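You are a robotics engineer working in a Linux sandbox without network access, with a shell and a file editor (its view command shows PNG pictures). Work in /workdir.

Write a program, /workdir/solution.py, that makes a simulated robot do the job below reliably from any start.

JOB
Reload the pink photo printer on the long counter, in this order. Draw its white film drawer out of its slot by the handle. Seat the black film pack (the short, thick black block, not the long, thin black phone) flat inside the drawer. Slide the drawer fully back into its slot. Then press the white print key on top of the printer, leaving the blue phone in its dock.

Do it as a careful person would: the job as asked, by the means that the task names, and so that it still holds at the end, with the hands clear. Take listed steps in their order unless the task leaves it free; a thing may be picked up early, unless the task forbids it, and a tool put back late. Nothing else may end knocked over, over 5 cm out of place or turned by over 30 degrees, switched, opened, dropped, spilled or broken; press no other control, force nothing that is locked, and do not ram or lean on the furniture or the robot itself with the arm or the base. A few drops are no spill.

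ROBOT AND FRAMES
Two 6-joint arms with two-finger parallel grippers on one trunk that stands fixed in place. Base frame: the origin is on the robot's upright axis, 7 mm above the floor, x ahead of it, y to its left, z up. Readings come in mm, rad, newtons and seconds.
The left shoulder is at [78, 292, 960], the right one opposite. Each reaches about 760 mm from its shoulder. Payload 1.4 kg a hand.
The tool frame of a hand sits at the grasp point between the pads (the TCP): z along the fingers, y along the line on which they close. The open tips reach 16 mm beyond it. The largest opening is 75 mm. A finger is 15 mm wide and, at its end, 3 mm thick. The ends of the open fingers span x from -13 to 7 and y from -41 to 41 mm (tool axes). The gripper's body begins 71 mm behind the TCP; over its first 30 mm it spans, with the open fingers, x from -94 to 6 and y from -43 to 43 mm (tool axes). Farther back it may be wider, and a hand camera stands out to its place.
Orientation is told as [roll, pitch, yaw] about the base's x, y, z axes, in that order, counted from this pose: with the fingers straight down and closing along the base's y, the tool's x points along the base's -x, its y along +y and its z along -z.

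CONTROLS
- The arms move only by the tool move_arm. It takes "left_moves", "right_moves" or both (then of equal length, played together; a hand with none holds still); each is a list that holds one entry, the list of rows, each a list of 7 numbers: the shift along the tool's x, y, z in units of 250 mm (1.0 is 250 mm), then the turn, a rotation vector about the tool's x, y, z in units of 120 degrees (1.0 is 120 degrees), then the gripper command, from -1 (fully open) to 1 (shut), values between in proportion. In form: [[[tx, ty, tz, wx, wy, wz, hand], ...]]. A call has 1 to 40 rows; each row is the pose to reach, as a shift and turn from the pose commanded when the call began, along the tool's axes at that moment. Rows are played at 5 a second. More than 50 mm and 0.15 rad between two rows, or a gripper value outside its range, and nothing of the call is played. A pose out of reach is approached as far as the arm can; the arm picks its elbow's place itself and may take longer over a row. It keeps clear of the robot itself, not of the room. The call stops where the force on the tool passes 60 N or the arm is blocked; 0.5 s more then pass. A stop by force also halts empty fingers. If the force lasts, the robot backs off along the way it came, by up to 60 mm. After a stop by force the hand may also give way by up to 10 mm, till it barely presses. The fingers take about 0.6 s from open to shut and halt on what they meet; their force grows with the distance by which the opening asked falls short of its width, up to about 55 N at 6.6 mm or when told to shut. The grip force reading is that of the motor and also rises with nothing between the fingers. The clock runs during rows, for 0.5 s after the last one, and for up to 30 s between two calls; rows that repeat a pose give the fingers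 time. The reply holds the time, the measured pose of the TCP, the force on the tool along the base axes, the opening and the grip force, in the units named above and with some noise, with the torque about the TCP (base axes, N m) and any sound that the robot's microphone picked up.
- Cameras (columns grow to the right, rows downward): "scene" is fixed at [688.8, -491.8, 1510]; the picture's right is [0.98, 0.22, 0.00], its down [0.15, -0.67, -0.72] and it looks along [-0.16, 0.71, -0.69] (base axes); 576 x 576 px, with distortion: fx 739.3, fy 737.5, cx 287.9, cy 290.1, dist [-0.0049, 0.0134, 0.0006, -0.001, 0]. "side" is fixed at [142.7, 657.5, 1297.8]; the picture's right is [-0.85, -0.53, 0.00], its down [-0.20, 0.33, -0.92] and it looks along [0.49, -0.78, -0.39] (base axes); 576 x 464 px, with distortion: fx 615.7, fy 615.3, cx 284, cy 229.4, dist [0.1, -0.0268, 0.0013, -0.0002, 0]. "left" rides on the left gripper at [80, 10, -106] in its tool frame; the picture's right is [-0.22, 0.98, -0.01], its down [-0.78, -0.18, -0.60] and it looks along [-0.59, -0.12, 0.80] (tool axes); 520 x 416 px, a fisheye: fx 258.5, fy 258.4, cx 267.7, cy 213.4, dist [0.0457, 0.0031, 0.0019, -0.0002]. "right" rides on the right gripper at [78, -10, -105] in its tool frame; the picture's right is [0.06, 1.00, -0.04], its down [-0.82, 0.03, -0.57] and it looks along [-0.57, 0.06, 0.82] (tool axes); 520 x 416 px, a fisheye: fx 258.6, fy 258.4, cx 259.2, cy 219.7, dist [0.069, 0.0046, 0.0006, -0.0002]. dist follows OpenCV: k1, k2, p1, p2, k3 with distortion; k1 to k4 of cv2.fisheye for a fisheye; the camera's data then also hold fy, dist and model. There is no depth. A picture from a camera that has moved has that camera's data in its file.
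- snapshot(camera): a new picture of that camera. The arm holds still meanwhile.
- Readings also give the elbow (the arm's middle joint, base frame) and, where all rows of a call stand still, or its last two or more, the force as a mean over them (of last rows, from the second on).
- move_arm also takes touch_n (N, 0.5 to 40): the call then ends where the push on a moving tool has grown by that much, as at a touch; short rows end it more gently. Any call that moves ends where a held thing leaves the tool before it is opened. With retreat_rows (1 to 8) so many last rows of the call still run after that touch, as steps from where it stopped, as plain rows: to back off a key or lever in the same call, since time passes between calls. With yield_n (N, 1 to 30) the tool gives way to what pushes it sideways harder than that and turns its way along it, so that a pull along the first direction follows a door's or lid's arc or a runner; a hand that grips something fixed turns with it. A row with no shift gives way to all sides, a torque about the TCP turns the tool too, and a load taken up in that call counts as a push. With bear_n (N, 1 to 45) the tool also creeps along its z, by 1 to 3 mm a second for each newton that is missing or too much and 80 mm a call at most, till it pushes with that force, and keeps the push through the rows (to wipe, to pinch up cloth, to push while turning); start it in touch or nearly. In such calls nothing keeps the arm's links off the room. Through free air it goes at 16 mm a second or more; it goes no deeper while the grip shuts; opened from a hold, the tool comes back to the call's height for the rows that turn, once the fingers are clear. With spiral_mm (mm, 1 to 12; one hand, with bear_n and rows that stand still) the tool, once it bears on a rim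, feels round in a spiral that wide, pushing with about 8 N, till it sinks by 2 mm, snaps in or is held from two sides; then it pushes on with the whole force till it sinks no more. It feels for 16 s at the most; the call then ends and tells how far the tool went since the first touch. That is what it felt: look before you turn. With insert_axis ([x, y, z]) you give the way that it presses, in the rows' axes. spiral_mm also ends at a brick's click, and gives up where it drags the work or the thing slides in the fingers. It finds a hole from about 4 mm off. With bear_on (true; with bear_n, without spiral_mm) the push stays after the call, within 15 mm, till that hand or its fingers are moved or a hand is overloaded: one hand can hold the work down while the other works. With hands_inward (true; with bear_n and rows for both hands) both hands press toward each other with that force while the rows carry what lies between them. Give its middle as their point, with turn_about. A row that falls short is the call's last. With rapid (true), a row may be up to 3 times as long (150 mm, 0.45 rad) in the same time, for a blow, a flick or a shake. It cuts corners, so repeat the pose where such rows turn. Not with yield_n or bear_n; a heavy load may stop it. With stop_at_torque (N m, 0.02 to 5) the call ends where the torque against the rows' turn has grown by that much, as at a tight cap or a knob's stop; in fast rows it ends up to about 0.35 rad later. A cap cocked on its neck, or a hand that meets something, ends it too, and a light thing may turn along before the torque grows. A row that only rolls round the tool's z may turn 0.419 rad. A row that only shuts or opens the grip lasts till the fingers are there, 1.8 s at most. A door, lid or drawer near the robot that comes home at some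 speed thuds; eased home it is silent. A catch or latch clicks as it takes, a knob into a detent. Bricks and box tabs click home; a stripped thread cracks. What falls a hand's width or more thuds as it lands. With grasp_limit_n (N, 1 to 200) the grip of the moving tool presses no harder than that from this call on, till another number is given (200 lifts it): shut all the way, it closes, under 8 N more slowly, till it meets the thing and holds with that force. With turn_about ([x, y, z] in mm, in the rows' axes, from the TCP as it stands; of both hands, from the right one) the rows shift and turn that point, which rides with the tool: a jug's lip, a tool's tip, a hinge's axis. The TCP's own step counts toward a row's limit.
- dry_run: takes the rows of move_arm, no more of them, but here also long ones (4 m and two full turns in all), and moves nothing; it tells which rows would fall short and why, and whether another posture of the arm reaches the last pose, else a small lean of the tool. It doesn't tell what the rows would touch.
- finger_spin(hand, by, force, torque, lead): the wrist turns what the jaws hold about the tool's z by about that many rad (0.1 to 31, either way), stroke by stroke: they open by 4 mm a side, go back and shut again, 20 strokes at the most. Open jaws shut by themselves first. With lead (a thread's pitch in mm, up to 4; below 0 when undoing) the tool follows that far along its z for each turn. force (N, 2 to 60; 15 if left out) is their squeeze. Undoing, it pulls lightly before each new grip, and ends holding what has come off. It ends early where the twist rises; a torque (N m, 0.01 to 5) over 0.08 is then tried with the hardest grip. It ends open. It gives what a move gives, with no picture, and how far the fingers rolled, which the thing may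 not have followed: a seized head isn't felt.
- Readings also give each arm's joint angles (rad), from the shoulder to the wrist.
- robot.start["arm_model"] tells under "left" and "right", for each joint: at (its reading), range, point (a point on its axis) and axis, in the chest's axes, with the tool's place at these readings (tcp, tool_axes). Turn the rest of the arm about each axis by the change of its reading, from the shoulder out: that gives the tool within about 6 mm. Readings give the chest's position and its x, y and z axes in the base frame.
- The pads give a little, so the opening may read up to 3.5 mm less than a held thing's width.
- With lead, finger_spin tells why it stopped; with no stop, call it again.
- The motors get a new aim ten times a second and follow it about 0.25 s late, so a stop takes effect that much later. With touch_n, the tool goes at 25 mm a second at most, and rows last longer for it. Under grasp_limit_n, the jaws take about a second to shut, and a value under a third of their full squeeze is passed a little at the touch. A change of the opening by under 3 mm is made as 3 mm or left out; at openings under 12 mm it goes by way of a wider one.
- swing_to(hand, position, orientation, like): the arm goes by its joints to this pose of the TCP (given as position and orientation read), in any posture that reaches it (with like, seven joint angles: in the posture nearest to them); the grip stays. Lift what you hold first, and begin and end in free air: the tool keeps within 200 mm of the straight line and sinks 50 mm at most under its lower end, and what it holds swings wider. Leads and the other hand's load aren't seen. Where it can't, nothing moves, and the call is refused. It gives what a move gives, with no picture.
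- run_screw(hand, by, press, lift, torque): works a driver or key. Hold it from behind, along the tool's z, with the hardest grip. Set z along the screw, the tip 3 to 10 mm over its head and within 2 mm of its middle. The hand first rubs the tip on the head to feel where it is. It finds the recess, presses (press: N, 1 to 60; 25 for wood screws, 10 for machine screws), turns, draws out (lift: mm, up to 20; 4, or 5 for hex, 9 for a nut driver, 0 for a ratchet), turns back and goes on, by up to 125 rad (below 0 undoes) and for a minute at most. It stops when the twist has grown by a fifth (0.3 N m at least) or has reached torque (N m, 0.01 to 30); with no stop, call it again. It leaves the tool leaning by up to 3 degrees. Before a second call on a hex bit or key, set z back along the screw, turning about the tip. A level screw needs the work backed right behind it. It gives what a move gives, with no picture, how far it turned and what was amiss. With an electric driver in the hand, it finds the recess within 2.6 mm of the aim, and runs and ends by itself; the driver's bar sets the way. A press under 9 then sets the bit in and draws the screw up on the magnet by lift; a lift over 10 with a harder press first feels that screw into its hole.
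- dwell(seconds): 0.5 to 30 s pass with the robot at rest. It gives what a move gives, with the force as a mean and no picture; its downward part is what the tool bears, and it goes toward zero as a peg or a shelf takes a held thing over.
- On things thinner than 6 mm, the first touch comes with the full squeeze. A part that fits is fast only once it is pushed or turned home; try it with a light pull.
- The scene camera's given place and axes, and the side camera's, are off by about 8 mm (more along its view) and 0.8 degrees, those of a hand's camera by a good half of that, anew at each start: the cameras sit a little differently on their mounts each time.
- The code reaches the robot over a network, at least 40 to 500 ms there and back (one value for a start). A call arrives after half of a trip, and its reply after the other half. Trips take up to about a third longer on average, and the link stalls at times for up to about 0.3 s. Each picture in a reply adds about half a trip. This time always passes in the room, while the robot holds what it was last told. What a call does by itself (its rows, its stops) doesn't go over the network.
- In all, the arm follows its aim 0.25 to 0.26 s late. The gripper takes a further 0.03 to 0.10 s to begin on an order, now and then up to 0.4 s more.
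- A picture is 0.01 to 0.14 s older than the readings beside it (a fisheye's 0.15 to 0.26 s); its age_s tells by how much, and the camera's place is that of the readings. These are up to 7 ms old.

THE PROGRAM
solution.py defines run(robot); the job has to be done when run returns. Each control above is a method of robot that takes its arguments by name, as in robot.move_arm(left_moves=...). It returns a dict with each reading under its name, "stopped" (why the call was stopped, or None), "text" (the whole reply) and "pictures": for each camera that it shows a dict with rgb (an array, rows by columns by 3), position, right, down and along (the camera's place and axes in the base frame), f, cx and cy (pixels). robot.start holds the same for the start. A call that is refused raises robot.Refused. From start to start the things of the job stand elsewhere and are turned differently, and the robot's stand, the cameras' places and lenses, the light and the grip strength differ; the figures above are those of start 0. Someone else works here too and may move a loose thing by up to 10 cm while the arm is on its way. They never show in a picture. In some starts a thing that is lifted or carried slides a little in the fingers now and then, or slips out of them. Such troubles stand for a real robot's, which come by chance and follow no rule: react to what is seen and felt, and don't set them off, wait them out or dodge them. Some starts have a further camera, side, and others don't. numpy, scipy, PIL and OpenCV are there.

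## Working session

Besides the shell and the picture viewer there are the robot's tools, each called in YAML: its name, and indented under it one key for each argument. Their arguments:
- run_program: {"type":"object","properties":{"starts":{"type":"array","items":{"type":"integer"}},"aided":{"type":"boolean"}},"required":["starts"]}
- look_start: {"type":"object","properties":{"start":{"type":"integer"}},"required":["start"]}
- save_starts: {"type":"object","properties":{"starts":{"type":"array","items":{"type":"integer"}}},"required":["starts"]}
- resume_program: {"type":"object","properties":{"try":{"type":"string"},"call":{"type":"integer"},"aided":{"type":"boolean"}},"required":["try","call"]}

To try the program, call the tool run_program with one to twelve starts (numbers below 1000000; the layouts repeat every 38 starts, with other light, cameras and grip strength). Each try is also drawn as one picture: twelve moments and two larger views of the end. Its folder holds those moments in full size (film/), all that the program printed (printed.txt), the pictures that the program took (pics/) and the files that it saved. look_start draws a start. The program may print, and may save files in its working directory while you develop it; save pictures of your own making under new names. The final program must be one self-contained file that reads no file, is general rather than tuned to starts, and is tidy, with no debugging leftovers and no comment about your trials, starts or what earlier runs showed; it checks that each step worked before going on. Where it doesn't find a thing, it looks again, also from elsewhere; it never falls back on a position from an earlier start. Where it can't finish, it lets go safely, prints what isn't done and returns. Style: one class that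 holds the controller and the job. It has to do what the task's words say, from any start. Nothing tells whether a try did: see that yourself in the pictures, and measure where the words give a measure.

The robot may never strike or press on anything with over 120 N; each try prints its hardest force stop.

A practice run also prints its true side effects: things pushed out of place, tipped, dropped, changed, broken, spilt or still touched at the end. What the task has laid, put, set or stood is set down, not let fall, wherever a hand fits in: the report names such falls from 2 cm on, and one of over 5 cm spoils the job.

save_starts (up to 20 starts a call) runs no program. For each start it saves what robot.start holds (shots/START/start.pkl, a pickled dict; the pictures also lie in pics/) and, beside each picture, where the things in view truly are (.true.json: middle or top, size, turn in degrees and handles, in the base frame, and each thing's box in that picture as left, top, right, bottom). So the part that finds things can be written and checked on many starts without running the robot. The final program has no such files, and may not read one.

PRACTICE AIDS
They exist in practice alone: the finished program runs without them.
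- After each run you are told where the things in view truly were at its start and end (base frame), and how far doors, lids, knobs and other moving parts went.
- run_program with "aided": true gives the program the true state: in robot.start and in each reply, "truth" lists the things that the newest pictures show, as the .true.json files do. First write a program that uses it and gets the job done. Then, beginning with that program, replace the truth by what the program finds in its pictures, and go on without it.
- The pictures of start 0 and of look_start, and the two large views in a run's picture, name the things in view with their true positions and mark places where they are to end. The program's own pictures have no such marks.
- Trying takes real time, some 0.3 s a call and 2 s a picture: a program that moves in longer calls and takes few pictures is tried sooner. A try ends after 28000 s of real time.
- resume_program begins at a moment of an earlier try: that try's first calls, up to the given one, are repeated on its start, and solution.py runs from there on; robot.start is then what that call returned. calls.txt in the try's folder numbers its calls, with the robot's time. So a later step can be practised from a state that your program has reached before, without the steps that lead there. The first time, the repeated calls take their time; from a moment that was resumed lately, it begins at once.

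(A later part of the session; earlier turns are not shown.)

```bash
cd /workdir && ls && wc -l src/*.py dev/*.py && cat src/00_head.py src/10_model.py
```

```text
dev
pics
runs
shots
solution.py
src
src_bak1
start0
view
   116 src/00_head.py
    94 src/10_model.py
   372 src/40_see.py
   210 src/50_move.py
   462 src/60_job.py
   168 dev/aided1.py
    45 dev/base.py
     7 dev/build.py
    25 dev/cal.py
    21 dev/calf.py
    38 dev/calf2.py
    59 dev/calp.py
    56 dev/devtail.py
     5 dev/ed.py
    17 dev/herr.py
    40 dev/kin.py
    37 dev/lib0.py
    16 dev/mont.py
   105 dev/mot.py
    29 dev/resume.py
    15 dev/show.py
    23 dev/stiff.py
     9 dev/t1.py
    10 dev/t2.py
     7 dev/t3.py
    13 dev/t4.py
    16 dev/tbrace.py
    14 dev/tf2.py
    27 dev/tfalse.py
    18 dev/tkey.py
    11 dev/tlamp.py
    16 dev/tplan.py
    29 dev/tsearch.py
    11 dev/tseat.py
    16 dev/tshow.py
    38 dev/vis.py
    14 dev/x1.py
    25 dev/x_old.py
  2234 total
"""Reload the photo printer: open its drawer, seat the film pack, shut the drawer, press PRINT.

The program keeps a tree of frames (counter, printer, drawer, pack, hands, cameras) with one
joint covariance. Each picture corrects it by a fit of solid models to the picture's edges, so
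the hands are steered by where they are seen to be. Lengths are in mm, forces in N.
"""
import contextlib
import itertools

import cv2
import numpy as np
from scipy.spatial.transform import Rotation

HANDS = ("left", "right")
OTHER = {"left": "right", "right": "left"}
inv = np.linalg.inv
norm = np.linalg.norm


def rot(vector):
    return Rotation.from_rotvec(vector).as_matrix()


def rotvec(matrix):
    return Rotation.from_matrix(matrix).as_rotvec()


def unit(v):
    return v / (norm(v, axis=-1, keepdims=True) + 1e-12)


def pose(position=(0, 0, 0), axes=np.eye(3)):
    T = np.eye(4)
    T[:3, :3], T[:3, 3] = axes, position
    return T


def shift(x=0, y=0, z=0):
    return pose((x, y, z))


def turn(x=0, y=0, z=0):
    """A turn by a rotation vector in degrees."""
    return pose(axes=rot(np.radians([x, y, z])))


def lean(heading, tilt, roll=0):
    """A hand whose fingers point `tilt` degrees off straight down, toward `heading`."""
    return turn(z=heading) @ turn(y=180 - tilt) @ turn(z=roll)


def apply(T, points):
    """Points moved by a pose, or by each of a stack of poses."""
    return np.atleast_2d(points) @ np.swapaxes(T[..., :3, :3], -1, -2) + T[..., None, :3, 3]


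def blend(A, B, parts):
    """The poses at the given parts of the straight way from A to B."""
    T = np.tile(np.eye(4), (len(parts), 1, 1))
    T[:, :3, 3] = A[:3, 3] + np.outer(parts, B[:3, 3] - A[:3, 3])
    T[:, :3, :3] = A[:3, :3] @ rot(np.outer(parts, rotvec(A[:3, :3].T @ B[:3, :3])))
    return T


def ease(A, B, pace):
    """Parts of the way from A to B, one a row, that start and end softly at `pace` mm a row."""
    distance, angle = gap(A, B)
    parts = np.linspace(0, 1, int(max(distance / pace, angle / 4.5, 1)) + 2)[1:]
    return parts * parts * (3 - 2 * parts)


def gap(A, B):
    """Distance (mm) and angle (degrees) between two poses."""
    D = inv(A) @ B
    return norm(D[:3, 3]), np.degrees(norm(rotvec(D[:3, :3])))


def cheapest(options):
    """Of tuples that begin with a cost, the one with the least."""
    return min(options, key=lambda option: option[0])


def box(xs, ys, zs):
    return np.array(list(itertools.product(xs, ys, zs)), float)


def fill(corners, count):
    """A lattice of points through a solid that is given by its eight corners."""
    steps = np.linspace(0, 1, count)
    return np.prod(1 - abs(box(steps, steps, steps)[:, None] - box((0, 1), (0, 1), (0, 1))), -1) @ corners


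def project(picture, points):
    """Pixels of points that are given in the camera's axes."""
    x, y, z = np.moveaxis(points, -1, 0)
    k = picture["dist"]
    if picture["model"] == "fisheye":
        r = np.hypot(x, y) + 1e-9
        angle = np.arctan2(r, z)
        scale = angle * np.polyval([*k[3::-1], 1], angle * angle) / r
        u, v = x * scale, y * scale
    else:
        z = np.maximum(z, np.hypot(x, y) + 1e-9)
        x, y = x / z, y / z
        r = x * x + y * y
        scale = 1 + r * (k[0] + r * (k[1] + r * k[4]))
        u = x * scale + 2 * k[2] * x * y + k[3] * (r + 2 * x * x)
        v = y * scale + 2 * k[3] * x * y + k[2] * (r + 2 * y * y)
    return np.stack([picture["f"] * u + picture["cx"], picture["fy"] * v + picture["cy"]], -1)


def sample(image, pixels):
    """Bilinear values at a 2-D array of pixels."""
    return cv2.remap(image, pixels.astype(np.float32), None, cv2.INTER_LINEAR)


# Rough colours; only the contrast between neighbours is used.
COLOURS = {"wood": (160, 122, 92), "room": (165, 155, 145), "pink": (215, 180, 165),
           "white": (232, 228, 220), "grey": (185, 178, 170), "blue": (50, 72, 150),
           "screen": (68, 67, 64), "black": (42, 40, 38), "finger": (72, 70, 67),
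           "hull": (72, 70, 67)}
# Rows turn relative RGB steps into brightness and two weighted hues.
OPPONENT = np.array([[0.33, 0.34, 0.33], [1.0, 0.0, -1.0], [0.7, -1.4, 0.7]], np.float32)

# The printer's frame lies on the counter under the middle of the slot, x pointing inward.
# The drawer's frame is the same when shut; the pack's lies in its middle, x along its length.
PACK = box((-46, 46), (-32, 32), (-9, 9))
SOLIDS = [
    ("printer", "pink", box((0, 199), (-69.3, 69.3), (41, 61.7))),
    ("printer", "pink", box((0, 199), (51.7, 69.3), (0, 41))),
    ("printer", "pink", box((0, 199), (-69.3, -51.7), (0, 41))),
    ("printer", "pink", box((0, 199), (-51.7, 51.7), (0, 9))),
    ("printer", "black", box((1.5, 190), (-51.7, 51.7), (35.4, 41))),
    ("printer", "white", box((32.7, 188), (-17.5, 62.6), (61.7, 66.5))),
    ("printer", "blue", box((35.7, 184.3), (-11, 57), (61.7, 71))),
    ("printer", "screen", box((40.2, 179.5), (-10, 54.6), (71, 71.2))),
    ("printer", "white", box((23, 37), (-57.2, -35.7), (61.7, 66.5))),
    ("printer", "grey", box((95, 164), (-145, -69.3), (0, 30))),
    ("drawer", "white", box((-1, 4), (-48, 48), (9.3, 35.4))),
    ("drawer", "white", box((4, 115), (45, 48), (9.3, 35.4))),
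    ("drawer", "white", box((4, 115), (-48, -45), (9.3, 35.4))),
    ("drawer", "white", box((112, 115), (-45, 45), (9.3, 35.4))),
    ("drawer", "white", box((4, 112), (-45, 45), (9.3, 13))),
    ("drawer", "white", box((-23.8, -18.6), (-27.3, 27.3), (21.3, 26.5))),
    ("drawer", "white", box((-20, -1), (26.6, 31.8), (21.3, 26.5))),
    ("drawer", "white", box((-20, -1), (-31.8, -26.6), (21.3, 26.5))),
    ("pack", "black", PACK),
]
# Cross-sections of a finger in tool axes: z, its span in x, its span in y from the pad's face.
FINGER = [(18, (2, 4), (0, 3.5)), (10, (-11.3, 6), (0, 4)), (-9, (-24.3, 7), (0, 6.2)),
          (-42, (-45.6, 7), (0, 19.5))]
# The rest of the hand only hides things: its edges are not fitted.
FINGER_ROOT = [(-42, (-52, 8), (0, 27)), (-74, (-94, 8), (0, 27))]
HULL = [box((-94, 8), (-50, 50), (-101, -66)), box((-110, -12), (-33, 33), (-240, -101))]
EDGES = np.array([(i, i | bit) for bit in (1, 2, 4) for i in range(8) if not i & bit])
FACES = np.array([[i for i in range(8) if i & bit == side] for bit in (1, 2, 4)
                  for side in (0, bit)])

# What is searched for: its frames, the height at which its top view is matched, its headings.
THINGS = {"printer": (("printer", "drawer"), 66, range(-30, 31, 10)),
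          "pack": (("pack",), 11, range(-90, 90, 15))}
SEARCH_AREA = ((340, 1100), (-560, 560))
CELL = 4
COUNTER_GUESS = 800
COUNTER_REACH = 360

OPEN, AJAR, TIP = 75, 24, 15
DRAWER_TRAVEL, SLIDE_LIMIT = 110, 5.5
HANDLE, KEY = shift(-20.5, 0, 24), (32, -46.3, 66)
HALF_WIDTH, TOP, SEAT_HEIGHT, RIM_HEIGHT = 69.3, 61.7, 22, 35.4
# In the printer's frame: bare counter for laying the pack down, and the places of other gear.
SPARE_PLACES = [shift(-175, y, 9) @ turn(z=heading) for heading in (0, -25, 25) for y in (-130, 130, -170, 170)]
KEEP_OUT = [box((-60, 400), (-900, -330), (0, 100)), box((-40, 400), (380, 900), (0, 100))]
SURROUNDINGS = ("counter", "printer", "drawer", "pack")
HAND_CAMERA = box((-15, 15), (-15, 15), (-26, 1))
# In the drawer's frame: the pack lying flat, and leaning on each of the four walls.
SEATED = shift(58, 0, SEAT_HEIGHT)
LEANING = [shift(35, 0, 35) @ turn(y=17), shift(66, 0, 34) @ turn(y=-15),
           shift(56, 24, 34) @ turn(x=24), shift(56, -24, 34) @ turn(x=-24)]

SIDE = {"left": 1, "right": -1}
PARK = {hand: shift(340, 410 * side, 1010) @ lean(20 * side, 5) for hand, side in SIDE.items()}
VIEWS = {hand: [shift(x, y * side, z) @ lean(heading * side, 35)
                for x, y, z, heading in ((490, 170, 1010, -12), (540, 30, 1000, -20), (450, 230, 1020, 5))]
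         for hand, side in SIDE.items()}
JOINTS = [0, 1, 3, 4, 5, 6]
ELBOW, LEAST_BEND = 2, 0.36
# How far each joint trails its aim by friction (rad), and its stiffness (N mm / rad).
FRICTION = np.array([0.004, 0.014, 0.010, 0.009, 0.005, 0.007])
STIFFNESS = np.array([80, 80, 80, 10, 10, 10]) * 1000.0
PACK_WEIGHT = 0.6
# An arm counts as blocked if a joint is held farther than this from its aim (rad).
MOST_DEFLECTION = 0.33


class Reloader:
    """The controller and the job."""

    def __init__(self, robot):
        self.robot, self.last = robot, dict(robot.start)
        self.random = np.random.default_rng(0)
        self.arms = {hand: self.arm_model(hand) for hand in HANDS}
        self.commanded = {hand: self.reading(hand) for hand in HANDS}
        self.aim = {hand: self.joints(hand) for hand in HANDS}
        self.load = {hand: np.zeros(6) for hand in HANDS}
        self.opening = dict.fromkeys(HANDS, OPEN)
        self.heard, self.caught = "", None
        self.drawer_force, self.needs_steadying = 1.5, False
        self.start_frames()
```

```bash
cd /workdir && cat src/40_see.py
```

```text
    # ---------------------------------------------------------------- what is where

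    def world(self, name):
        """A frame's pose in the base frame. An arm's frame corrects the reading of its hand."""
        if name is None:
            return np.eye(4)
        above = self.world(self.parent[name])
        if name in HANDS:
            return above @ pose(axes=self.reading(name)[:3, :3])
        if name.endswith(" arm"):
            above = pose(self.reading(name.split()[0])[:3, 3])
        return above @ self.local[name]

    def chain(self, name):
        return [] if name is None else [name] + self.chain(self.parent[name])

    def span(self, name):
        first = 6 * list(self.local).index(name)
        return slice(first, first + 6)

    def doubt(self, name, mm, degrees=0):
        """Widen the uncertainty of a frame, along and about its own axes."""
        sigma = np.r_[np.broadcast_to(mm, 3), np.radians(np.broadcast_to(degrees, 3))]
        self.cov[self.span(name), self.span(name)] += np.diag(sigma ** 2)

    def put(self, name, parent, T, mm, degrees):
        """Hang a frame on a parent anew, at the pose T in the base frame."""
        self.parent[name], self.local[name] = parent, inv(self.world(parent)) @ T
        self.cov = np.pad(self.cov, (0, 6 * len(self.local) - len(self.cov)))
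        self.cov[self.span(name)] = self.cov[:, self.span(name)] = 0
        self.doubt(name, mm, degrees)

    def belief(self):
        return dict(self.parent), dict(self.local), self.cov.copy()

    def believe(self, belief, change=None):
        self.parent, self.local, self.cov = dict(belief[0]), dict(belief[1]), belief[2].copy()
        if change is not None:
            change = change.reshape(-1, 6)
            for name, move, axes in zip(list(self.local), change[:, :3], rot(change[:, 3:])):
                self.local[name] = self.local[name] @ pose(move, axes)

    def start_frames(self):
        self.parent, self.local, self.cov = {}, {}, np.zeros((0, 0))
        self.put("counter", None, shift(z=COUNTER_GUESS), (0, 0, 15), 0)
        for name, parent in (("printer", "counter"), ("drawer", "printer"), ("pack", "counter")):
            self.put(name, parent, shift(z=5000), 0, 0)
        for hand in HANDS:
            self.put(hand + " arm", None, np.eye(4), 7, 3)
            self.put(hand, hand + " arm", np.eye(4), 0, 0)
        for camera, picture in self.robot.start["pictures"].items():
            axes = np.array([picture[key] for key in ("right", "down", "along")]).T
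            place = pose(picture["position"], rot(rotvec(axes)))
            if camera in HANDS:
                self.put(camera + " camera", camera, place, (2.5, 2.5, 5), 0.35)
            else:
                self.put(camera + " camera", None, place, (5, 5, 9), 0.6)

    @staticmethod
    def hand_solids(hand, opening):
        solids = [(hand, "hull", corners) for corners in HULL]
        for colour, sections in (("finger", FINGER), ("hull", FINGER_ROOT)):
            for side, pair in itertools.product((-1, 1), zip(sections[1:], sections)):
                corners = [(xs[i], side * (opening / 2 + ys[j]), z)
                           for i in (0, 1) for j in (0, 1) for z, xs, ys in pair]
                solids.append((hand, colour, np.array(corners, float)))
        return solids

    def solids(self):
        """The modelled solids: frame, colour and corners in that frame."""
        return SOLIDS + [solid for hand in HANDS for solid in self.hand_solids(hand, self.width(hand))]

    def drawn_out(self):
        return -self.local["drawer"][0, 3]

    def expect_drawer(self, drawn_out, mm):
        self.put("drawer", "printer", self.world("printer") @ shift(-drawn_out), (mm, 0, 0), 0)

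    # ---------------------------------------------------------------- seeing

    def outline(self, camera, picture, frames):
        """Points along those edges of the frames' solids that should show in the picture."""
        solids = self.solids()
        to_camera = inv(self.world(camera + " camera"))
        places = {name: to_camera @ self.world(name) for name in {s[0] for s in solids}}
        owner = np.array([s[0] for s in solids] + ["counter", "room"])
        colour = np.array([s[1] for s in solids] + ["wood", "room"])
        own = np.array([s[2] for s in solids])
        corners = np.array([apply(places[s[0]], s[2]) for s in solids])
        quads = corners[:, FACES]
        normal = unit(np.cross(quads[:, :, 3] - quads[:, :, 0], quads[:, :, 2] - quads[:, :, 1]))
        normal *= np.sign(np.sum(normal * (quads.mean(2) - corners.mean(1)[:, None]), -1))[..., None]
        offset = np.sum(normal * quads.mean(2), -1)
        counter = to_camera @ self.world("counter")
        printer = to_camera @ self.world("printer")

        def cast(rays):
            """The solid that each ray meets first, and at which multiple of its length."""
            slope = normal.astype(np.float32) @ rays.T.astype(np.float32) + 1e-9
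            t = offset.astype(np.float32)[..., None] / slope
            enter = np.where(slope < 0, t, -1e9).max(1)
            enter[(enter > np.where(slope > 0, t, 1e9).min(1)) | (enter < 0)] = 1e9
            ground = counter[:3, 2] @ counter[:3, 3] / np.minimum(rays @ counter[:3, 2], -1e-3)
            depth = (rays * ground[:, None] - printer[:3, 3]) @ printer[:3, 0]
            behind = len(solids) + (abs(depth) > COUNTER_REACH)
            return np.where(enter.min(0) < 1e9, enter.argmin(0), behind), enter.min(0)

        chosen = np.flatnonzero(np.isin(owner, frames))
        ends = unit(corners[chosen][:, EDGES])
        counts = (norm(ends[:, :, 0] - ends[:, :, 1], axis=-1) * picture["f"] / 4).astype(int).ravel()
        line = np.repeat(np.arange(counts.size), counts)
        part = ((np.arange(line.size) - (np.cumsum(counts) - counts)[line] + 0.5) / counts[line])[:, None]
        solid, (a, b) = chosen[line // 12], EDGES[line % 12].T
        along = corners[solid, b] - corners[solid, a]
        points = corners[solid, a] + part * along
        aside = unit(np.cross(along, points)) * norm(points, axis=1)[:, None] * 1.2 / picture["f"]
        pixels = project(picture, points)
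        plus, minus = cast(points + aside)[0], cast(points - aside)[0]
        tone = np.log(np.array([COLOURS[name] for name in colour]) + 15.0) @ OPPONENT.T
        mine = np.isin(owner, frames) | (np.arange(len(owner)) >= len(solids))
        keep = (self.in_view(picture, points) & (colour[plus] != colour[minus])
                & ((1 - cast(points)[1]) * norm(points, axis=1) < 0.6)
                & ((plus == solid) | (minus == solid))
                & (colour[plus] != "hull") & (colour[minus] != "hull")
                & (norm(tone[plus] - tone[minus], axis=1) > np.where(mine[plus] & mine[minus], 0.2, 0.5)))
        in_shade = (owner[solid] == "pack") & ((owner[plus] == "drawer") | (owner[minus] == "drawer"))
        edges = {"frame": owner[solid], "point": own[solid, a] + part * (own[solid, b] - own[solid, a]),
                 "normal": unit(project(picture, points + aside) - pixels),
                 "contrast": (tone[plus] - tone[minus]) * np.where(in_shade, 0.15, 1)[:, None], "line": line}
        edges.update(solid=solid, a=a, b=b, part=part, plus=colour[plus], minus=colour[minus])  #DEV
        return {key: value[keep] for key, value in edges.items()}

    @staticmethod
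    def in_view(picture, points):
        pixels = project(picture, points)
        size = np.array(picture["rgb"].shape[1::-1])
        return np.all((pixels > 4) & (pixels < size - 5), -1) & (unit(points)[..., 2] > 0.55)

    def motion(self, camera, picture, edges):
        """The edge points' pixels, and how these move with each frame's shift and turn."""
        view = self.world(camera + " camera")
        seen = np.zeros((len(edges["point"]), 3))
        moves = np.zeros((len(seen), len(self.cov), 3))
        for frame in set(edges["frame"]):
            rows = edges["frame"] == frame
            points = apply(self.world(frame), edges["point"][rows])
            seen[rows] = apply(inv(view), points)
            for sign, chain in ((1, self.chain(frame)), (-1, self.chain(camera + " camera"))):
                for name in chain:
                    T = self.world(name)
                    swing = np.cross(T[:3, :3].T, points[:, None] - T[:3, 3])
                    both = np.concatenate([T[:3, :3].T + 0 * swing, swing], 1)
                    moves[rows, self.span(name)] += sign * both @ view[:3, :3]
        pixels = project(picture, seen)
        slope = (project(picture, seen[:, None] + 0.01 * np.eye(3)) - pixels[:, None]) / 0.01
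        return pixels, np.swapaxes(moves @ slope, 1, 2)

    @staticmethod
    def agreement(picture, blur, edges, pixels, raw=False):
        """How much of each edge's expected contrast shows at pixels[:, edge]; 1 is all of it."""
        if ("steps", blur) not in picture:
            rgb = picture["rgb"].astype(np.float32)
            level = cv2.GaussianBlur(rgb, (0, 0), 7) + 15
            smooth = cv2.GaussianBlur(rgb, (0, 0), blur) * np.float32(2.5 * np.hypot(blur, 1.1))
            picture["steps", blur] = [np.gradient(smooth, axis=axis) / level @ OPPONENT.T for axis in (1, 0)]
        step = sum(sample(image, pixels) * edges["normal"][:, [i]].astype(np.float32)
                   for i, image in enumerate(picture["steps", blur]))
        if raw: return step  #DEV
        # Shading can weaken or reverse a small step in brightness, but hardly one in hue.
        bright, hue = edges["contrast"][:, 0], edges["contrast"][:, 1:]
        light = step[..., 0] * np.sign(bright)
        light = np.maximum(light, -light * np.interp(abs(bright), (0.3, 1.0), (0.4, -0.6)))
        tint = np.sum(step[..., 1:] * hue / np.maximum(norm(hue, axis=1), 0.2)[:, None], -1)
        stray = np.sqrt(np.maximum(np.sum(step[..., 1:] ** 2, -1) - tint ** 2, 0))
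        return np.maximum(light + 1.5 * tint - 0.7 * stray, 0) / (0.35 + 0.6 * norm(edges["contrast"], axis=1))

    def support(self, picture, blur, edges, pixels):
        return np.minimum(self.agreement(picture, blur, edges, pixels) / 0.5, 1).mean(-1)

    def guesses(self, picture, edges, pixels, moves):
        """A few distinct likely corrections, in units of the uncertainty, by a random search."""
        some = np.linspace(0, len(pixels) - 1, min(len(pixels), 140)).astype(int)
        edges = {key: value[some] for key, value in edges.items()}
        pixels, moves = pixels[some], moves[some].reshape(2 * len(some), -1)
        _, reach, ways = np.linalg.svd(moves / np.sqrt(len(some)), full_matrices=False)
        ways, reach = ways[reach > 0.4], reach[reach > 0.4]
        if not len(reach):
            return [np.zeros(moves.shape[1])]
        count = int(np.clip(60 * np.prod(np.maximum(reach / 2.5, 1)), 300, 6000))
        tries = self.random.normal(size=(count, len(reach))) * self.random.uniform(0.5, 1.8, (count, 1))
        for blur, scatter in ((3, 3.0), (3, 2.0), (1.6, 1.2), (1.6, 0.8), (1.6, None)):
            moved = pixels + (tries @ (ways @ moves.T)).reshape(len(tries), -1, 2)
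            score = self.support(picture, blur, edges, moved) - 0.004 * np.sum(tries ** 2, 1)
            tries = tries[np.argsort(-score)]
            if scatter:
                noise = self.random.normal(size=(12, 40, len(reach))) * np.minimum(scatter / reach, 0.6)
                tries = np.r_[tries[:40], (tries[:40] + noise).reshape(-1, len(reach))]
        best = [tries[0]]
        for other in tries[:120]:
            if len(best) < 3 and all(norm((other - one) * reach) > 4 for one in best):
                best.append(other)
        return [one @ ways for one in best]

    def refine(self, camera, picture, frames, prior, root, z):
        """Gauss-Newton fit of the outline to the nearest edges; returns its merit and belief."""
        for slack in (2.5, 1.5, 1.0):
            self.believe(prior, root @ z)
            edges = self.outline(camera, picture, frames)
            if len(edges["line"]) < 12:
                return 0, prior
            pixels, moves = self.motion(camera, picture, edges)
            A = np.einsum("ni,nik->nk", edges["normal"], moves) @ root
            s = np.arange(-7, 7.01, 0.5)[:, None]
            r = self.agreement(picture, 0.8, edges, pixels + s[..., None] * edges["normal"])
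            bend = np.minimum(r[:-2] + r[2:] - 2 * r[1:-1], -1e-6)
            peak = (r[1:-1] > r[:-2]) & (r[1:-1] >= r[2:])
            where = s[1:-1] + 0.25 * np.clip((r[:-2] - r[2:]) / bend, -1, 1) + A @ z
            strength = peak * np.minimum(r[1:-1] / 0.5, 1) ** 2
            # Points of one edge share their errors, so a long edge counts for little more than a short one.
            trust = 1 / (0.8 ** 2 + 0.45 ** 2 * np.bincount(edges["line"])[edges["line"]])
            for _ in range(6):
                weight = strength * np.exp(-0.5 * ((where - A @ z) / slack) ** 2)
                support = np.sqrt(weight.max(0))
                weight *= trust / (weight.sum(0) + 0.15)
                information = np.eye(len(z)) + A.T @ (weight.sum(0)[:, None] * A)
                z = np.linalg.solve(information, A.T @ (weight * where).sum(0))
        self.believe(prior, root @ z)
        self.cov = root @ np.linalg.solve(information, root.T)
        parts = [support[edges["frame"] == frame] for frame in frames]
        weakest = min([support.mean()] + [part.mean() for part in parts if len(part) >= 25])
        merit = (support.mean() + weakest) / 2 - 0.004 * z @ z
        self.dev.append(dict(edges=edges, A=A, z=z, w=weight.sum(0), res=(weight * where).sum(0) / (weight.sum(0) + 1e-9) - A @ z, merit=merit, support=support, trust=trust))  #DEV
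        return merit, self.belief()

    def fit(self, camera, picture, frames, least=0.5):
        """Correct the belief by the frames' outline; returns the fit's merit, 0 if it is poor."""
        self.dev = []  #DEV
        prior = self.belief()
        edges = self.outline(camera, picture, frames)
        if len(edges["line"]) < 12:
            return 0
        variance, ways = np.linalg.eigh(self.cov)
        root = ways[:, variance > 1e-10] * np.sqrt(variance[variance > 1e-10])
        pixels, moves = self.motion(camera, picture, edges)
        fits = [self.refine(camera, picture, frames, prior, root, z)
                for z in self.guesses(picture, edges, pixels, moves @ root)]
        merit, belief = max(fits, key=lambda fit: fit[0])
        self.believe(belief if merit >= least else prior)
        self.dev.sort(key=lambda d: -d["merit"])  #DEV
        return merit if merit >= least else 0

    def candidates(self, camera, picture, thing):
        """Likely poses of a thing: its top view is matched with the picture laid on the counter."""
        frames, height, headings = THINGS[thing]
        to_camera = inv(self.world(camera + " camera"))
        tone = np.log(cv2.GaussianBlur(picture["rgb"], (0, 0), 1) + np.float32(15)) @ OPPONENT.T
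        hidden = np.zeros(tone.shape[:2], np.uint8)
        for frame, _, corners in self.solids():
            seen = apply(to_camera @ self.world(frame), corners)
            if frame not in frames and self.in_view(picture, seen).any():
                cv2.fillConvexPoly(hidden, cv2.convexHull(project(picture, seen).astype(np.int32)), 1)
        grid = np.stack(np.meshgrid(*[np.arange(*span, CELL) for span in SEARCH_AREA], height), -1)[:, :, 0]
        seen = apply(to_camera @ self.world("counter"), grid)
        pixels = project(picture, seen)
        shown = self.in_view(picture, seen) & (sample(hidden, pixels) == 0)
        if not shown.any():
            return []
        top = sample(tone, pixels)
        top[~shown] = np.median(top[shown], 0)
        solids = sorted((s for s in SOLIDS if s[0] in frames), key=lambda s: s[2][:, 2].max())
        middle = solids[-1][2].mean(0)
        found = []
        for heading in headings:
            shapes = [apply(turn(z=heading), s[2] - middle)[:, :2] / CELL for s in solids]
            low, high = np.min(shapes, (0, 1)).round() - 4, np.max(shapes, (0, 1)).round() + 4
            view = np.full((*(high - low + 1).astype(int)[::-1], 3), COLOURS["wood"], np.uint8)
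            for solid, shape in zip(solids, shapes):
                cv2.fillConvexPoly(view, cv2.convexHull((shape - low).round().astype(np.int32)), COLOURS[solid[1]])
            view = np.log(cv2.GaussianBlur(view, (0, 0), 0.8) + np.float32(15)) @ OPPONENT.T
            likeness = cv2.matchTemplate(top, view, cv2.TM_CCOEFF_NORMED)
            contrast = cv2.matchTemplate(top, view, cv2.TM_CCOEFF) / np.sum((view - view.mean((0, 1))) ** 2)
            score = np.maximum(likeness, 0) * np.clip(contrast / 0.4, 0, 1)
            for row, column in np.argwhere((score > 0.25) & (score == cv2.dilate(score, np.ones((9, 9))))):
                x, y = grid[row, column, :2] - low * CELL
                found.append((score[row, column], shift(x, y) @ turn(z=heading)))
        best = []
        for _, T in sorted(found, key=lambda item: -item[0]):
            if len(best) < 4 and all(norm(T[:2, 3] - other[:2, 3]) > 40 for other in best):
                best.append(T)
        bottom = min(s[2][:, 2].min() for s in solids)
        return [self.world("counter") @ T @ shift(-middle[0], -middle[1], -bottom) for T in best]

    def lightness(self, camera, picture, frame, points):
        """The logarithm of the brightness at rows of a frame's points."""
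        seen = apply(inv(self.world(camera + " camera")) @ self.world(frame), points)
        return np.log(sample(picture["rgb"], project(picture, seen)).mean(-1) + 15)

    def lettering(self, camera, picture, frame, places):
        """How well the label stands out from the pack's top, were the pack at one of the places."""
        strips = apply(np.array(places), box((-2, 2, -24, -16, 16, 24), range(-26, 27, 2), [9]))
        light = self.lightness(camera, picture, frame, strips).reshape(len(places), 6, -1).mean(2)
        return np.max(light[:, :2].mean(1) - light[:, 2:].max(1))

    def shows_pack_seated(self, camera, picture):
        """Whether the pack is inside the drawer and covers neither its rims nor the printer's top."""
        across, along = np.linspace(-42, 42, 15), np.linspace(8, 92, 15)
        rims = [np.r_[box([1.5 + d], across, [RIM_HEIGHT]), box(along, (-46.5 + d, 46.5 + d), [RIM_HEIGHT])]
                for d in (-1.5, 0, 1.5)]
        rim = np.percentile(self.lightness(camera, picture, "drawer", np.array(rims)).max(0), 8)
        top = np.percentile(self.lightness(camera, picture, "printer", box([6], across, [61.7])[None]), 25)
        middle = box(range(32, 90, 8), range(-14, 15, 7), [SEAT_HEIGHT + 9])[None]
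        inside = np.percentile(self.lightness(camera, picture, "drawer", middle), 65)
        places = [SEATED @ shift(x) @ turn(z=twist) for x in range(-10, 11, 2) for twist in range(-16, 17, 4)]
        self.note("SEATED?", rim - inside, top - inside, self.lettering(camera, picture, "drawer", places))  #DEV
        present = self.lettering(camera, picture, "drawer", places) > 0.2 or rim - inside > 0.6
        return present and rim - inside > 0.25 and top - inside > 0.15

    def search(self, camera, picture, thing):
        """Look for a thing all over the counter; returns whether it was found."""
        prior, fits = self.belief(), []
        starts = [(T @ turn(z=twist), (10, 10, 0), (0, 0, 11))
                  for T in self.candidates(camera, picture, thing)
                  for twist in ((0, 45, 90, 135) if thing == "pack" else (0,))]
        if thing == "pack" and self.drawn_out() > 80:
            starts.append((self.world("drawer") @ SEATED, (5, 7, 0), (0, 0, 8)))
            starts += [(self.world("drawer") @ T, (10, 10, 3), (5, 5, 10)) for T in LEANING]
        for start in starts:
            self.believe(prior)
            self.put(thing, "counter", *start)
            merit = self.fit(camera, picture, THINGS[thing][0])
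            # Three sides of the pack also fit the end of the black phone, which has no label.
            if thing == "pack" and self.lettering(camera, picture, "pack", [shift()]) < 0.12:
                merit -= 0.28
            fits.append((merit, self.belief()))
        merit, belief = max(fits, key=lambda fit: fit[0], default=(0, prior))
        self.note("search", camera, thing, sorted(round(f[0], 2) for f in fits)[::-1][:5], [f[0] for f in fits[-5:]])  #DEV
        self.believe(belief if merit > 0.58 else prior)
        return merit > 0.58

    def snapshot(self, camera):
        return self.robot.snapshot(camera=camera)["pictures"][camera]

    def sees_printer(self, camera, picture):
        self.doubt("printer", (1, 1, 0), (0, 0, 0.3))
        if self.fit(camera, picture, ("printer", "drawer"), 0.58):
            return True
        prior = self.belief()
        self.doubt("drawer", (45, 0, 0))
        if self.fit(camera, picture, ("printer", "drawer"), 0.58):
            return True
        self.believe(prior)
        return False

    def sees_pack(self, camera, picture):
        """Whether the pack still lies on the counter about where it was last seen."""
        if self.parent["pack"] != "counter":
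            return False
        self.doubt("pack", (6, 6, 0), (0, 0, 4))
        return bool(self.fit(camera, picture, ("pack",), 0.62))

    def look(self, camera):
        """Update the belief from a new picture; returns the things that were where expected."""
        picture = self.snapshot(camera)
        return [thing for thing, sees in (("printer", self.sees_printer), ("pack", self.sees_pack))
                if sees(camera, picture)]

    def check_hold(self, hand):
        """See how the pack sits between the fingers, in case it has slid."""
        picture = self.snapshot(hand)
        self.sees_printer(hand, picture)
        self.doubt("pack", (3, 0.3, 3), (0.5, 4, 0.5))
        self.fit(hand, picture, ("pack",), 0.6)
```

```bash
cd /workdir && cat src/50_move.py
```

```text
    # ---------------------------------------------------------------- the arms

    def reading(self, hand):
        axes = Rotation.from_euler("xyz", self.last[hand + "_orientation"]).as_matrix()
        return pose(self.last[hand + "_position"], axes) @ lean(0, 0)

    def joints(self, hand):
        return np.array(self.last[hand + "_joint angles"], float)[JOINTS]

    def width(self, hand):
        return self.last[hand + "_gripper_width"]

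    def arm_model(self, hand):
        chest = pose(self.last["chest position"], rot(rotvec(np.transpose(self.last["chest axes"]))))
        model = {key: np.array(value, float) for key, value in self.last["arm_model"][hand].items()}
        low, high = (model["range"][JOINTS] + [0.05, -0.05]).T
        low[ELBOW] = LEAST_BEND
        return {"at": model["at"][JOINTS], "low": low, "high": high,
                "point": apply(chest, model["point"][JOINTS]),
                "axis": unit(model["axis"][JOINTS] @ chest[:3, :3].T),
                "tool": chest @ pose(model["tcp"], rot(rotvec(model["tool_axes"].T)))}

    def forward(self, hand, angles):
        """The tool's poses as they would be read, and the Jacobians, for rows of joint angles."""
        arm, axes, points = self.arms[hand], [], []
        T = np.tile(np.eye(4), (len(angles), 1, 1))
        step = T.copy()
        for angle, axis, point in zip((angles - arm["at"]).T, arm["axis"], arm["point"]):
            axes.append(T[:, :3, :3] @ axis)
            points.append(apply(T, point)[:, 0])
            step[:, :3, :3] = rot(np.outer(angle, axis))
            step[:, :3, 3] = point - step[:, :3, :3] @ point
            T = T @ step
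        T, axes, points = T @ arm["tool"], np.stack(axes, 1), np.stack(points, 1)
        return T, np.swapaxes(np.concatenate([np.cross(axes, T[:, None, :3, 3] - points), axes], 2), 1, 2)

    def corrected(self, hand, poses, sign=1):
        """True poses for read ones; with sign -1, the readings at which true poses are reached."""
        error, poses = self.local[hand + " arm"], np.array(poses)
        poses[..., :3, 3] += sign * error[:3, 3]
        poses[..., :3, :3] = (error[:3, :3] if sign > 0 else error[:3, :3].T) @ poses[..., :3, :3]
        return poses

    def solve(self, hand, goals):
        """Joint angles for true poses of the hand, and by how many mm each falls short."""
        arm, goals = self.arms[hand], self.corrected(hand, goals, -1)
        angles = np.tile([0, 0.9, 1.2, 0.6, 1.57, 0], (len(goals), 1))
        lever = np.repeat([1, 150], 3)
        for _ in range(30):
            T, J = self.forward(hand, angles)
            error = np.c_[goals[:, :3, 3] - T[:, :3, 3],
                          rotvec(goals[:, :3, :3] @ np.swapaxes(T[:, :3, :3], 1, 2))] * lever
            miss = norm(error, axis=1)
            if miss.max() < 0.01:
                break
            Jt = np.swapaxes(J, 1, 2) * lever
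            damped = Jt @ np.swapaxes(Jt, 1, 2) + np.eye(6) * (1 + 100 * miss)[:, None, None]
            step = np.linalg.solve(damped, Jt @ error[..., None])[..., 0]
            angles = np.clip(angles + np.clip(step, -0.5, 0.5), arm["low"], arm["high"])
        return angles, miss

    def strain(self, hand, goals):
        """The cost of poses: under 1 at ease, a few near full stretch, over 10 out of reach."""
        arm, (angles, miss) = self.arms[hand], self.solve(hand, goals)
        spare = np.minimum(angles - arm["low"], arm["high"] - angles)
        return 5 * miss + 4 * np.sum(np.maximum(1 - spare / 0.45, 0) ** 2, 1)

    def hand_points(self, hand, opening):
        """Points all over a hand, its camera and what it holds, in tool axes."""
        points = [fill(solid[2], 4) for solid in self.hand_solids(hand, opening)]
        points.append(apply(self.local[hand + " camera"], fill(HAND_CAMERA, 4)))
        if self.parent["pack"] == hand:
            points.append(apply(self.local["pack"], fill(PACK, 5)))
        return np.concatenate(points)

    def clearance(self, poses, points, frames=SURROUNDINGS):
        """For each pose, how near the points that ride with it come to the frames' solids."""
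        points = apply(np.array(poses), points)
        nearest = np.full(points.shape[:-1], 1e3)
        boxes = [(frame, corners) for frame, _, corners in SOLIDS
                 if frame in frames and self.parent[frame] not in HANDS]
        boxes += [(hand, corners) for hand in HANDS if hand in frames for corners in HULL]
        if "counter" in frames:
            nearest = points[..., 2] - self.world("counter")[2, 3]
            boxes += [("printer", corners) for corners in KEEP_OUT]
        inside = {frame: apply(inv(self.world(frame)), points) for frame in {b[0] for b in boxes}}
        for frame, corners in boxes:
            beyond = np.maximum(corners.min(0) - inside[frame], inside[frame] - corners.max(0))
            nearest = np.minimum(nearest, norm(np.maximum(beyond, 0), axis=-1) + np.minimum(beyond.max(-1), 0))
        return nearest.min(-1)

    def play(self, hand, aims, **options):
        """Send the joints through the aims; returns whether the arm went all the way."""
        before, rows, went = self.reading(hand), [self.commanded[hand]], True
        for T in self.forward(hand, np.array([*aims, aims[-1]]))[0]:
            distance, angle = gap(rows[-1], T)
            rows += list(blend(rows[-1], T, np.linspace(0, 1, int(max(distance / 48, angle / 8)) + 2)[1:]))
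        for first in range(1, len(rows), 40):
            steps = inv(rows[first - 1]) @ np.array(rows[first:first + 40])
            moves = np.c_[steps[:, :3, 3] / 250, rotvec(steps[:, :3, :3]) / np.radians(120),
                          np.full(len(steps), 1 - 2 * self.opening[hand] / OPEN)]
            self.last.update(self.robot.move_arm(**{hand + "_moves": [moves.tolist()]}, **options))
            self.heard += "".join(line for line in self.last["text"].splitlines() if "heard" in line)
            went = not self.last["stopped"] and "as far as the arm can" not in self.last["text"]
            if not went:
                break
        self.commanded[hand], self.aim[hand] = rows[-1], aims[-1]
        if not went:
            for arm in HANDS if self.last["stopped"] else [hand]:
                self.take_stock(arm)
        distance, angle = gap(before, self.reading(hand))
        way = np.sqrt(distance + 2 * angle)
        self.doubt(hand + " arm", 0.8 + 0.25 * way, 0.15 + 0.035 * way)
        return went

    def take_stock(self, hand):
        """After a call that ended early, make the pose at which the arm stands the commanded one."""
        self.commanded[hand], self.aim[hand] = self.reading(hand), self.joints(hand)
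        self.load[hand] = np.zeros(6)
        with contextlib.suppress(self.robot.Refused):
            self.last.update(self.robot.swing_to(
                hand=hand, position=list(self.last[hand + "_position"]),
                orientation=list(self.last[hand + "_orientation"]), like=list(self.last[hand + "_joint angles"])))

    def follow(self, hand, path, push=(0, 0, 0), **options):
        """Go through rows of joint angles, aiming ahead by the friction, the load and the push."""
        force = np.add(push, (0, 0, PACK_WEIGHT * (self.parent["pack"] == hand)))
        loads = force @ self.forward(hand, path)[1][:, :3] / STIFFNESS
        loads /= max(abs(loads).max() / MOST_DEFLECTION, 1)
        lead = np.clip(self.aim[hand] - self.load[hand] - self.joints(hand), -1.3 * FRICTION, 1.3 * FRICTION)
        # The push changes little by little, for a sudden change makes the fingertips jab.
        former = self.aim[hand] - self.joints(hand) - lead - loads[0]
        fading = int(np.max(abs(former) / (3 * FRICTION))) + 1
        rows = np.minimum(range(max(len(path), fading)), len(path) - 1)
        aims = []
        for row, step in zip(rows, np.diff([self.joints(hand), *path[rows]], axis=0)):
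            lead = lead + (np.sign(step) * FRICTION - lead) * np.minimum(abs(step) / 0.006, 1)
            aims.append(path[row] + lead + loads[row] + former * max(1 - (len(aims) + 1) / fading, 0))
        self.load[hand] = loads[-1]
        return self.play(hand, aims, **options)

    def glide(self, hand, goal, pace=8, push=(0, 0, 0)):
        """Move the hand along a straight line."""
        start = self.world(hand)
        return self.follow(hand, self.solve(hand, blend(start, goal, ease(start, goal, pace)))[0], push)

    def trim(self, hand, goal, within=1.8, tries=4):
        """Take out the rest of the position's error with as few joints as will do."""
        for _ in range(tries):
            error = goal[:3, 3] - self.world(hand)[:3, 3]
            if norm(error) < within:
                return
            error *= min(1, 12 / norm(error))
            angles, options = self.joints(hand), []
            J = self.forward(hand, angles[None])[1][0]
            lead = self.aim[hand] - self.load[hand] - angles
            for used in itertools.product((0, 1), repeat=5):
                A = J * [*used, 0]
                stiff = 80 ** 2 * A[3:].T @ A[3:] + 25 ** 2 * np.eye(6)
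                step = np.linalg.solve(A[:3].T @ A[:3] + stiff, A[:3].T @ error)
                slack = np.sign(step) * np.maximum(0.8 * FRICTION - np.sign(step) * lead, 0)
                cost = (norm(error - A[:3] @ step) ** 2 + step @ stiff @ step
                        + norm(0.12 * slack * norm(J[:3], axis=0)) ** 2)
                options.append((cost, step + slack))
            self.play(hand, [self.aim[hand] + cheapest(options)[1]] * 2)

    def travel(self, hand, goal):
        """Move the hand through free air, as low as keeps it clear of everything."""
        start, options = self.world(hand), []
        points = self.hand_points(hand, max(self.opening[hand], self.width(hand)))
        margin, frames = 16 if self.parent["pack"] == hand else 25, (*SURROUNDINGS, OTHER[hand])
        for rise in (None, 0, 12, 30, 60, 100):
            stops = [start, goal]
            if rise is not None:
                height = min(max(start[2, 3], goal[2, 3]), self.world("counter")[2, 3] + 90) + rise
                stops[1:1] = [shift(z=height - T[2, 3]) @ T for T in stops if T[2, 3] < height - 5]
            angles = [self.joints(hand), *self.solve(hand, stops[1:])[0]]
            path = np.concatenate([a + np.outer(ease(A, B, 24), b - a)
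                                   for a, b, A, B in zip(angles, angles[1:], stops, stops[1:])])
            poses = self.corrected(hand, self.forward(hand, path)[0])
            wanted = np.min([self.clearance(T, points, frames) + 0.25 * norm(poses[:, :3, 3] - T[:3, 3], axis=1)
                             for T in (start, poses[-1])], 0)
            options.append((np.min(self.clearance(poses, points, frames) - np.minimum(wanted, margin)), path))
            if options[-1][0] > -3:
                break
        self.note("travel", hand, goal[:3, 3], [round(o[0]) for o in options])  #DEV
        return self.follow(hand, max(options, key=lambda option: option[0])[1])

    def steer(self, hand, thing, goal, within=2.5):
        """Bring the hand to goal() by its camera; returns False if the thing isn't where it was."""
        for _ in range(3):
            distance, angle = gap(self.world(hand), goal())
            if distance > 9 or angle > 3:
                self.glide(hand, goal(), 10)
            self.trim(hand, goal(), within * 0.7)
            if thing not in self.look(hand):
                return False
            if gap(self.world(hand), goal())[0] < within:
                break
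        self.note("steer", gap(self.world(hand), goal()))  #DEV
        return gap(self.world(hand), goal())[0] < 10

    def grip(self, hand, opening, **options):
        """Set the fingers while the arm stands still and pushes on nothing."""
        self.opening[hand] = opening
        self.follow(hand, np.tile(self.joints(hand), (2 if opening else 6, 1)), **options)

    def park(self, hand):
        if gap(self.world(hand), PARK[hand])[0] > 40:
            self.travel(hand, PARK[hand])
```

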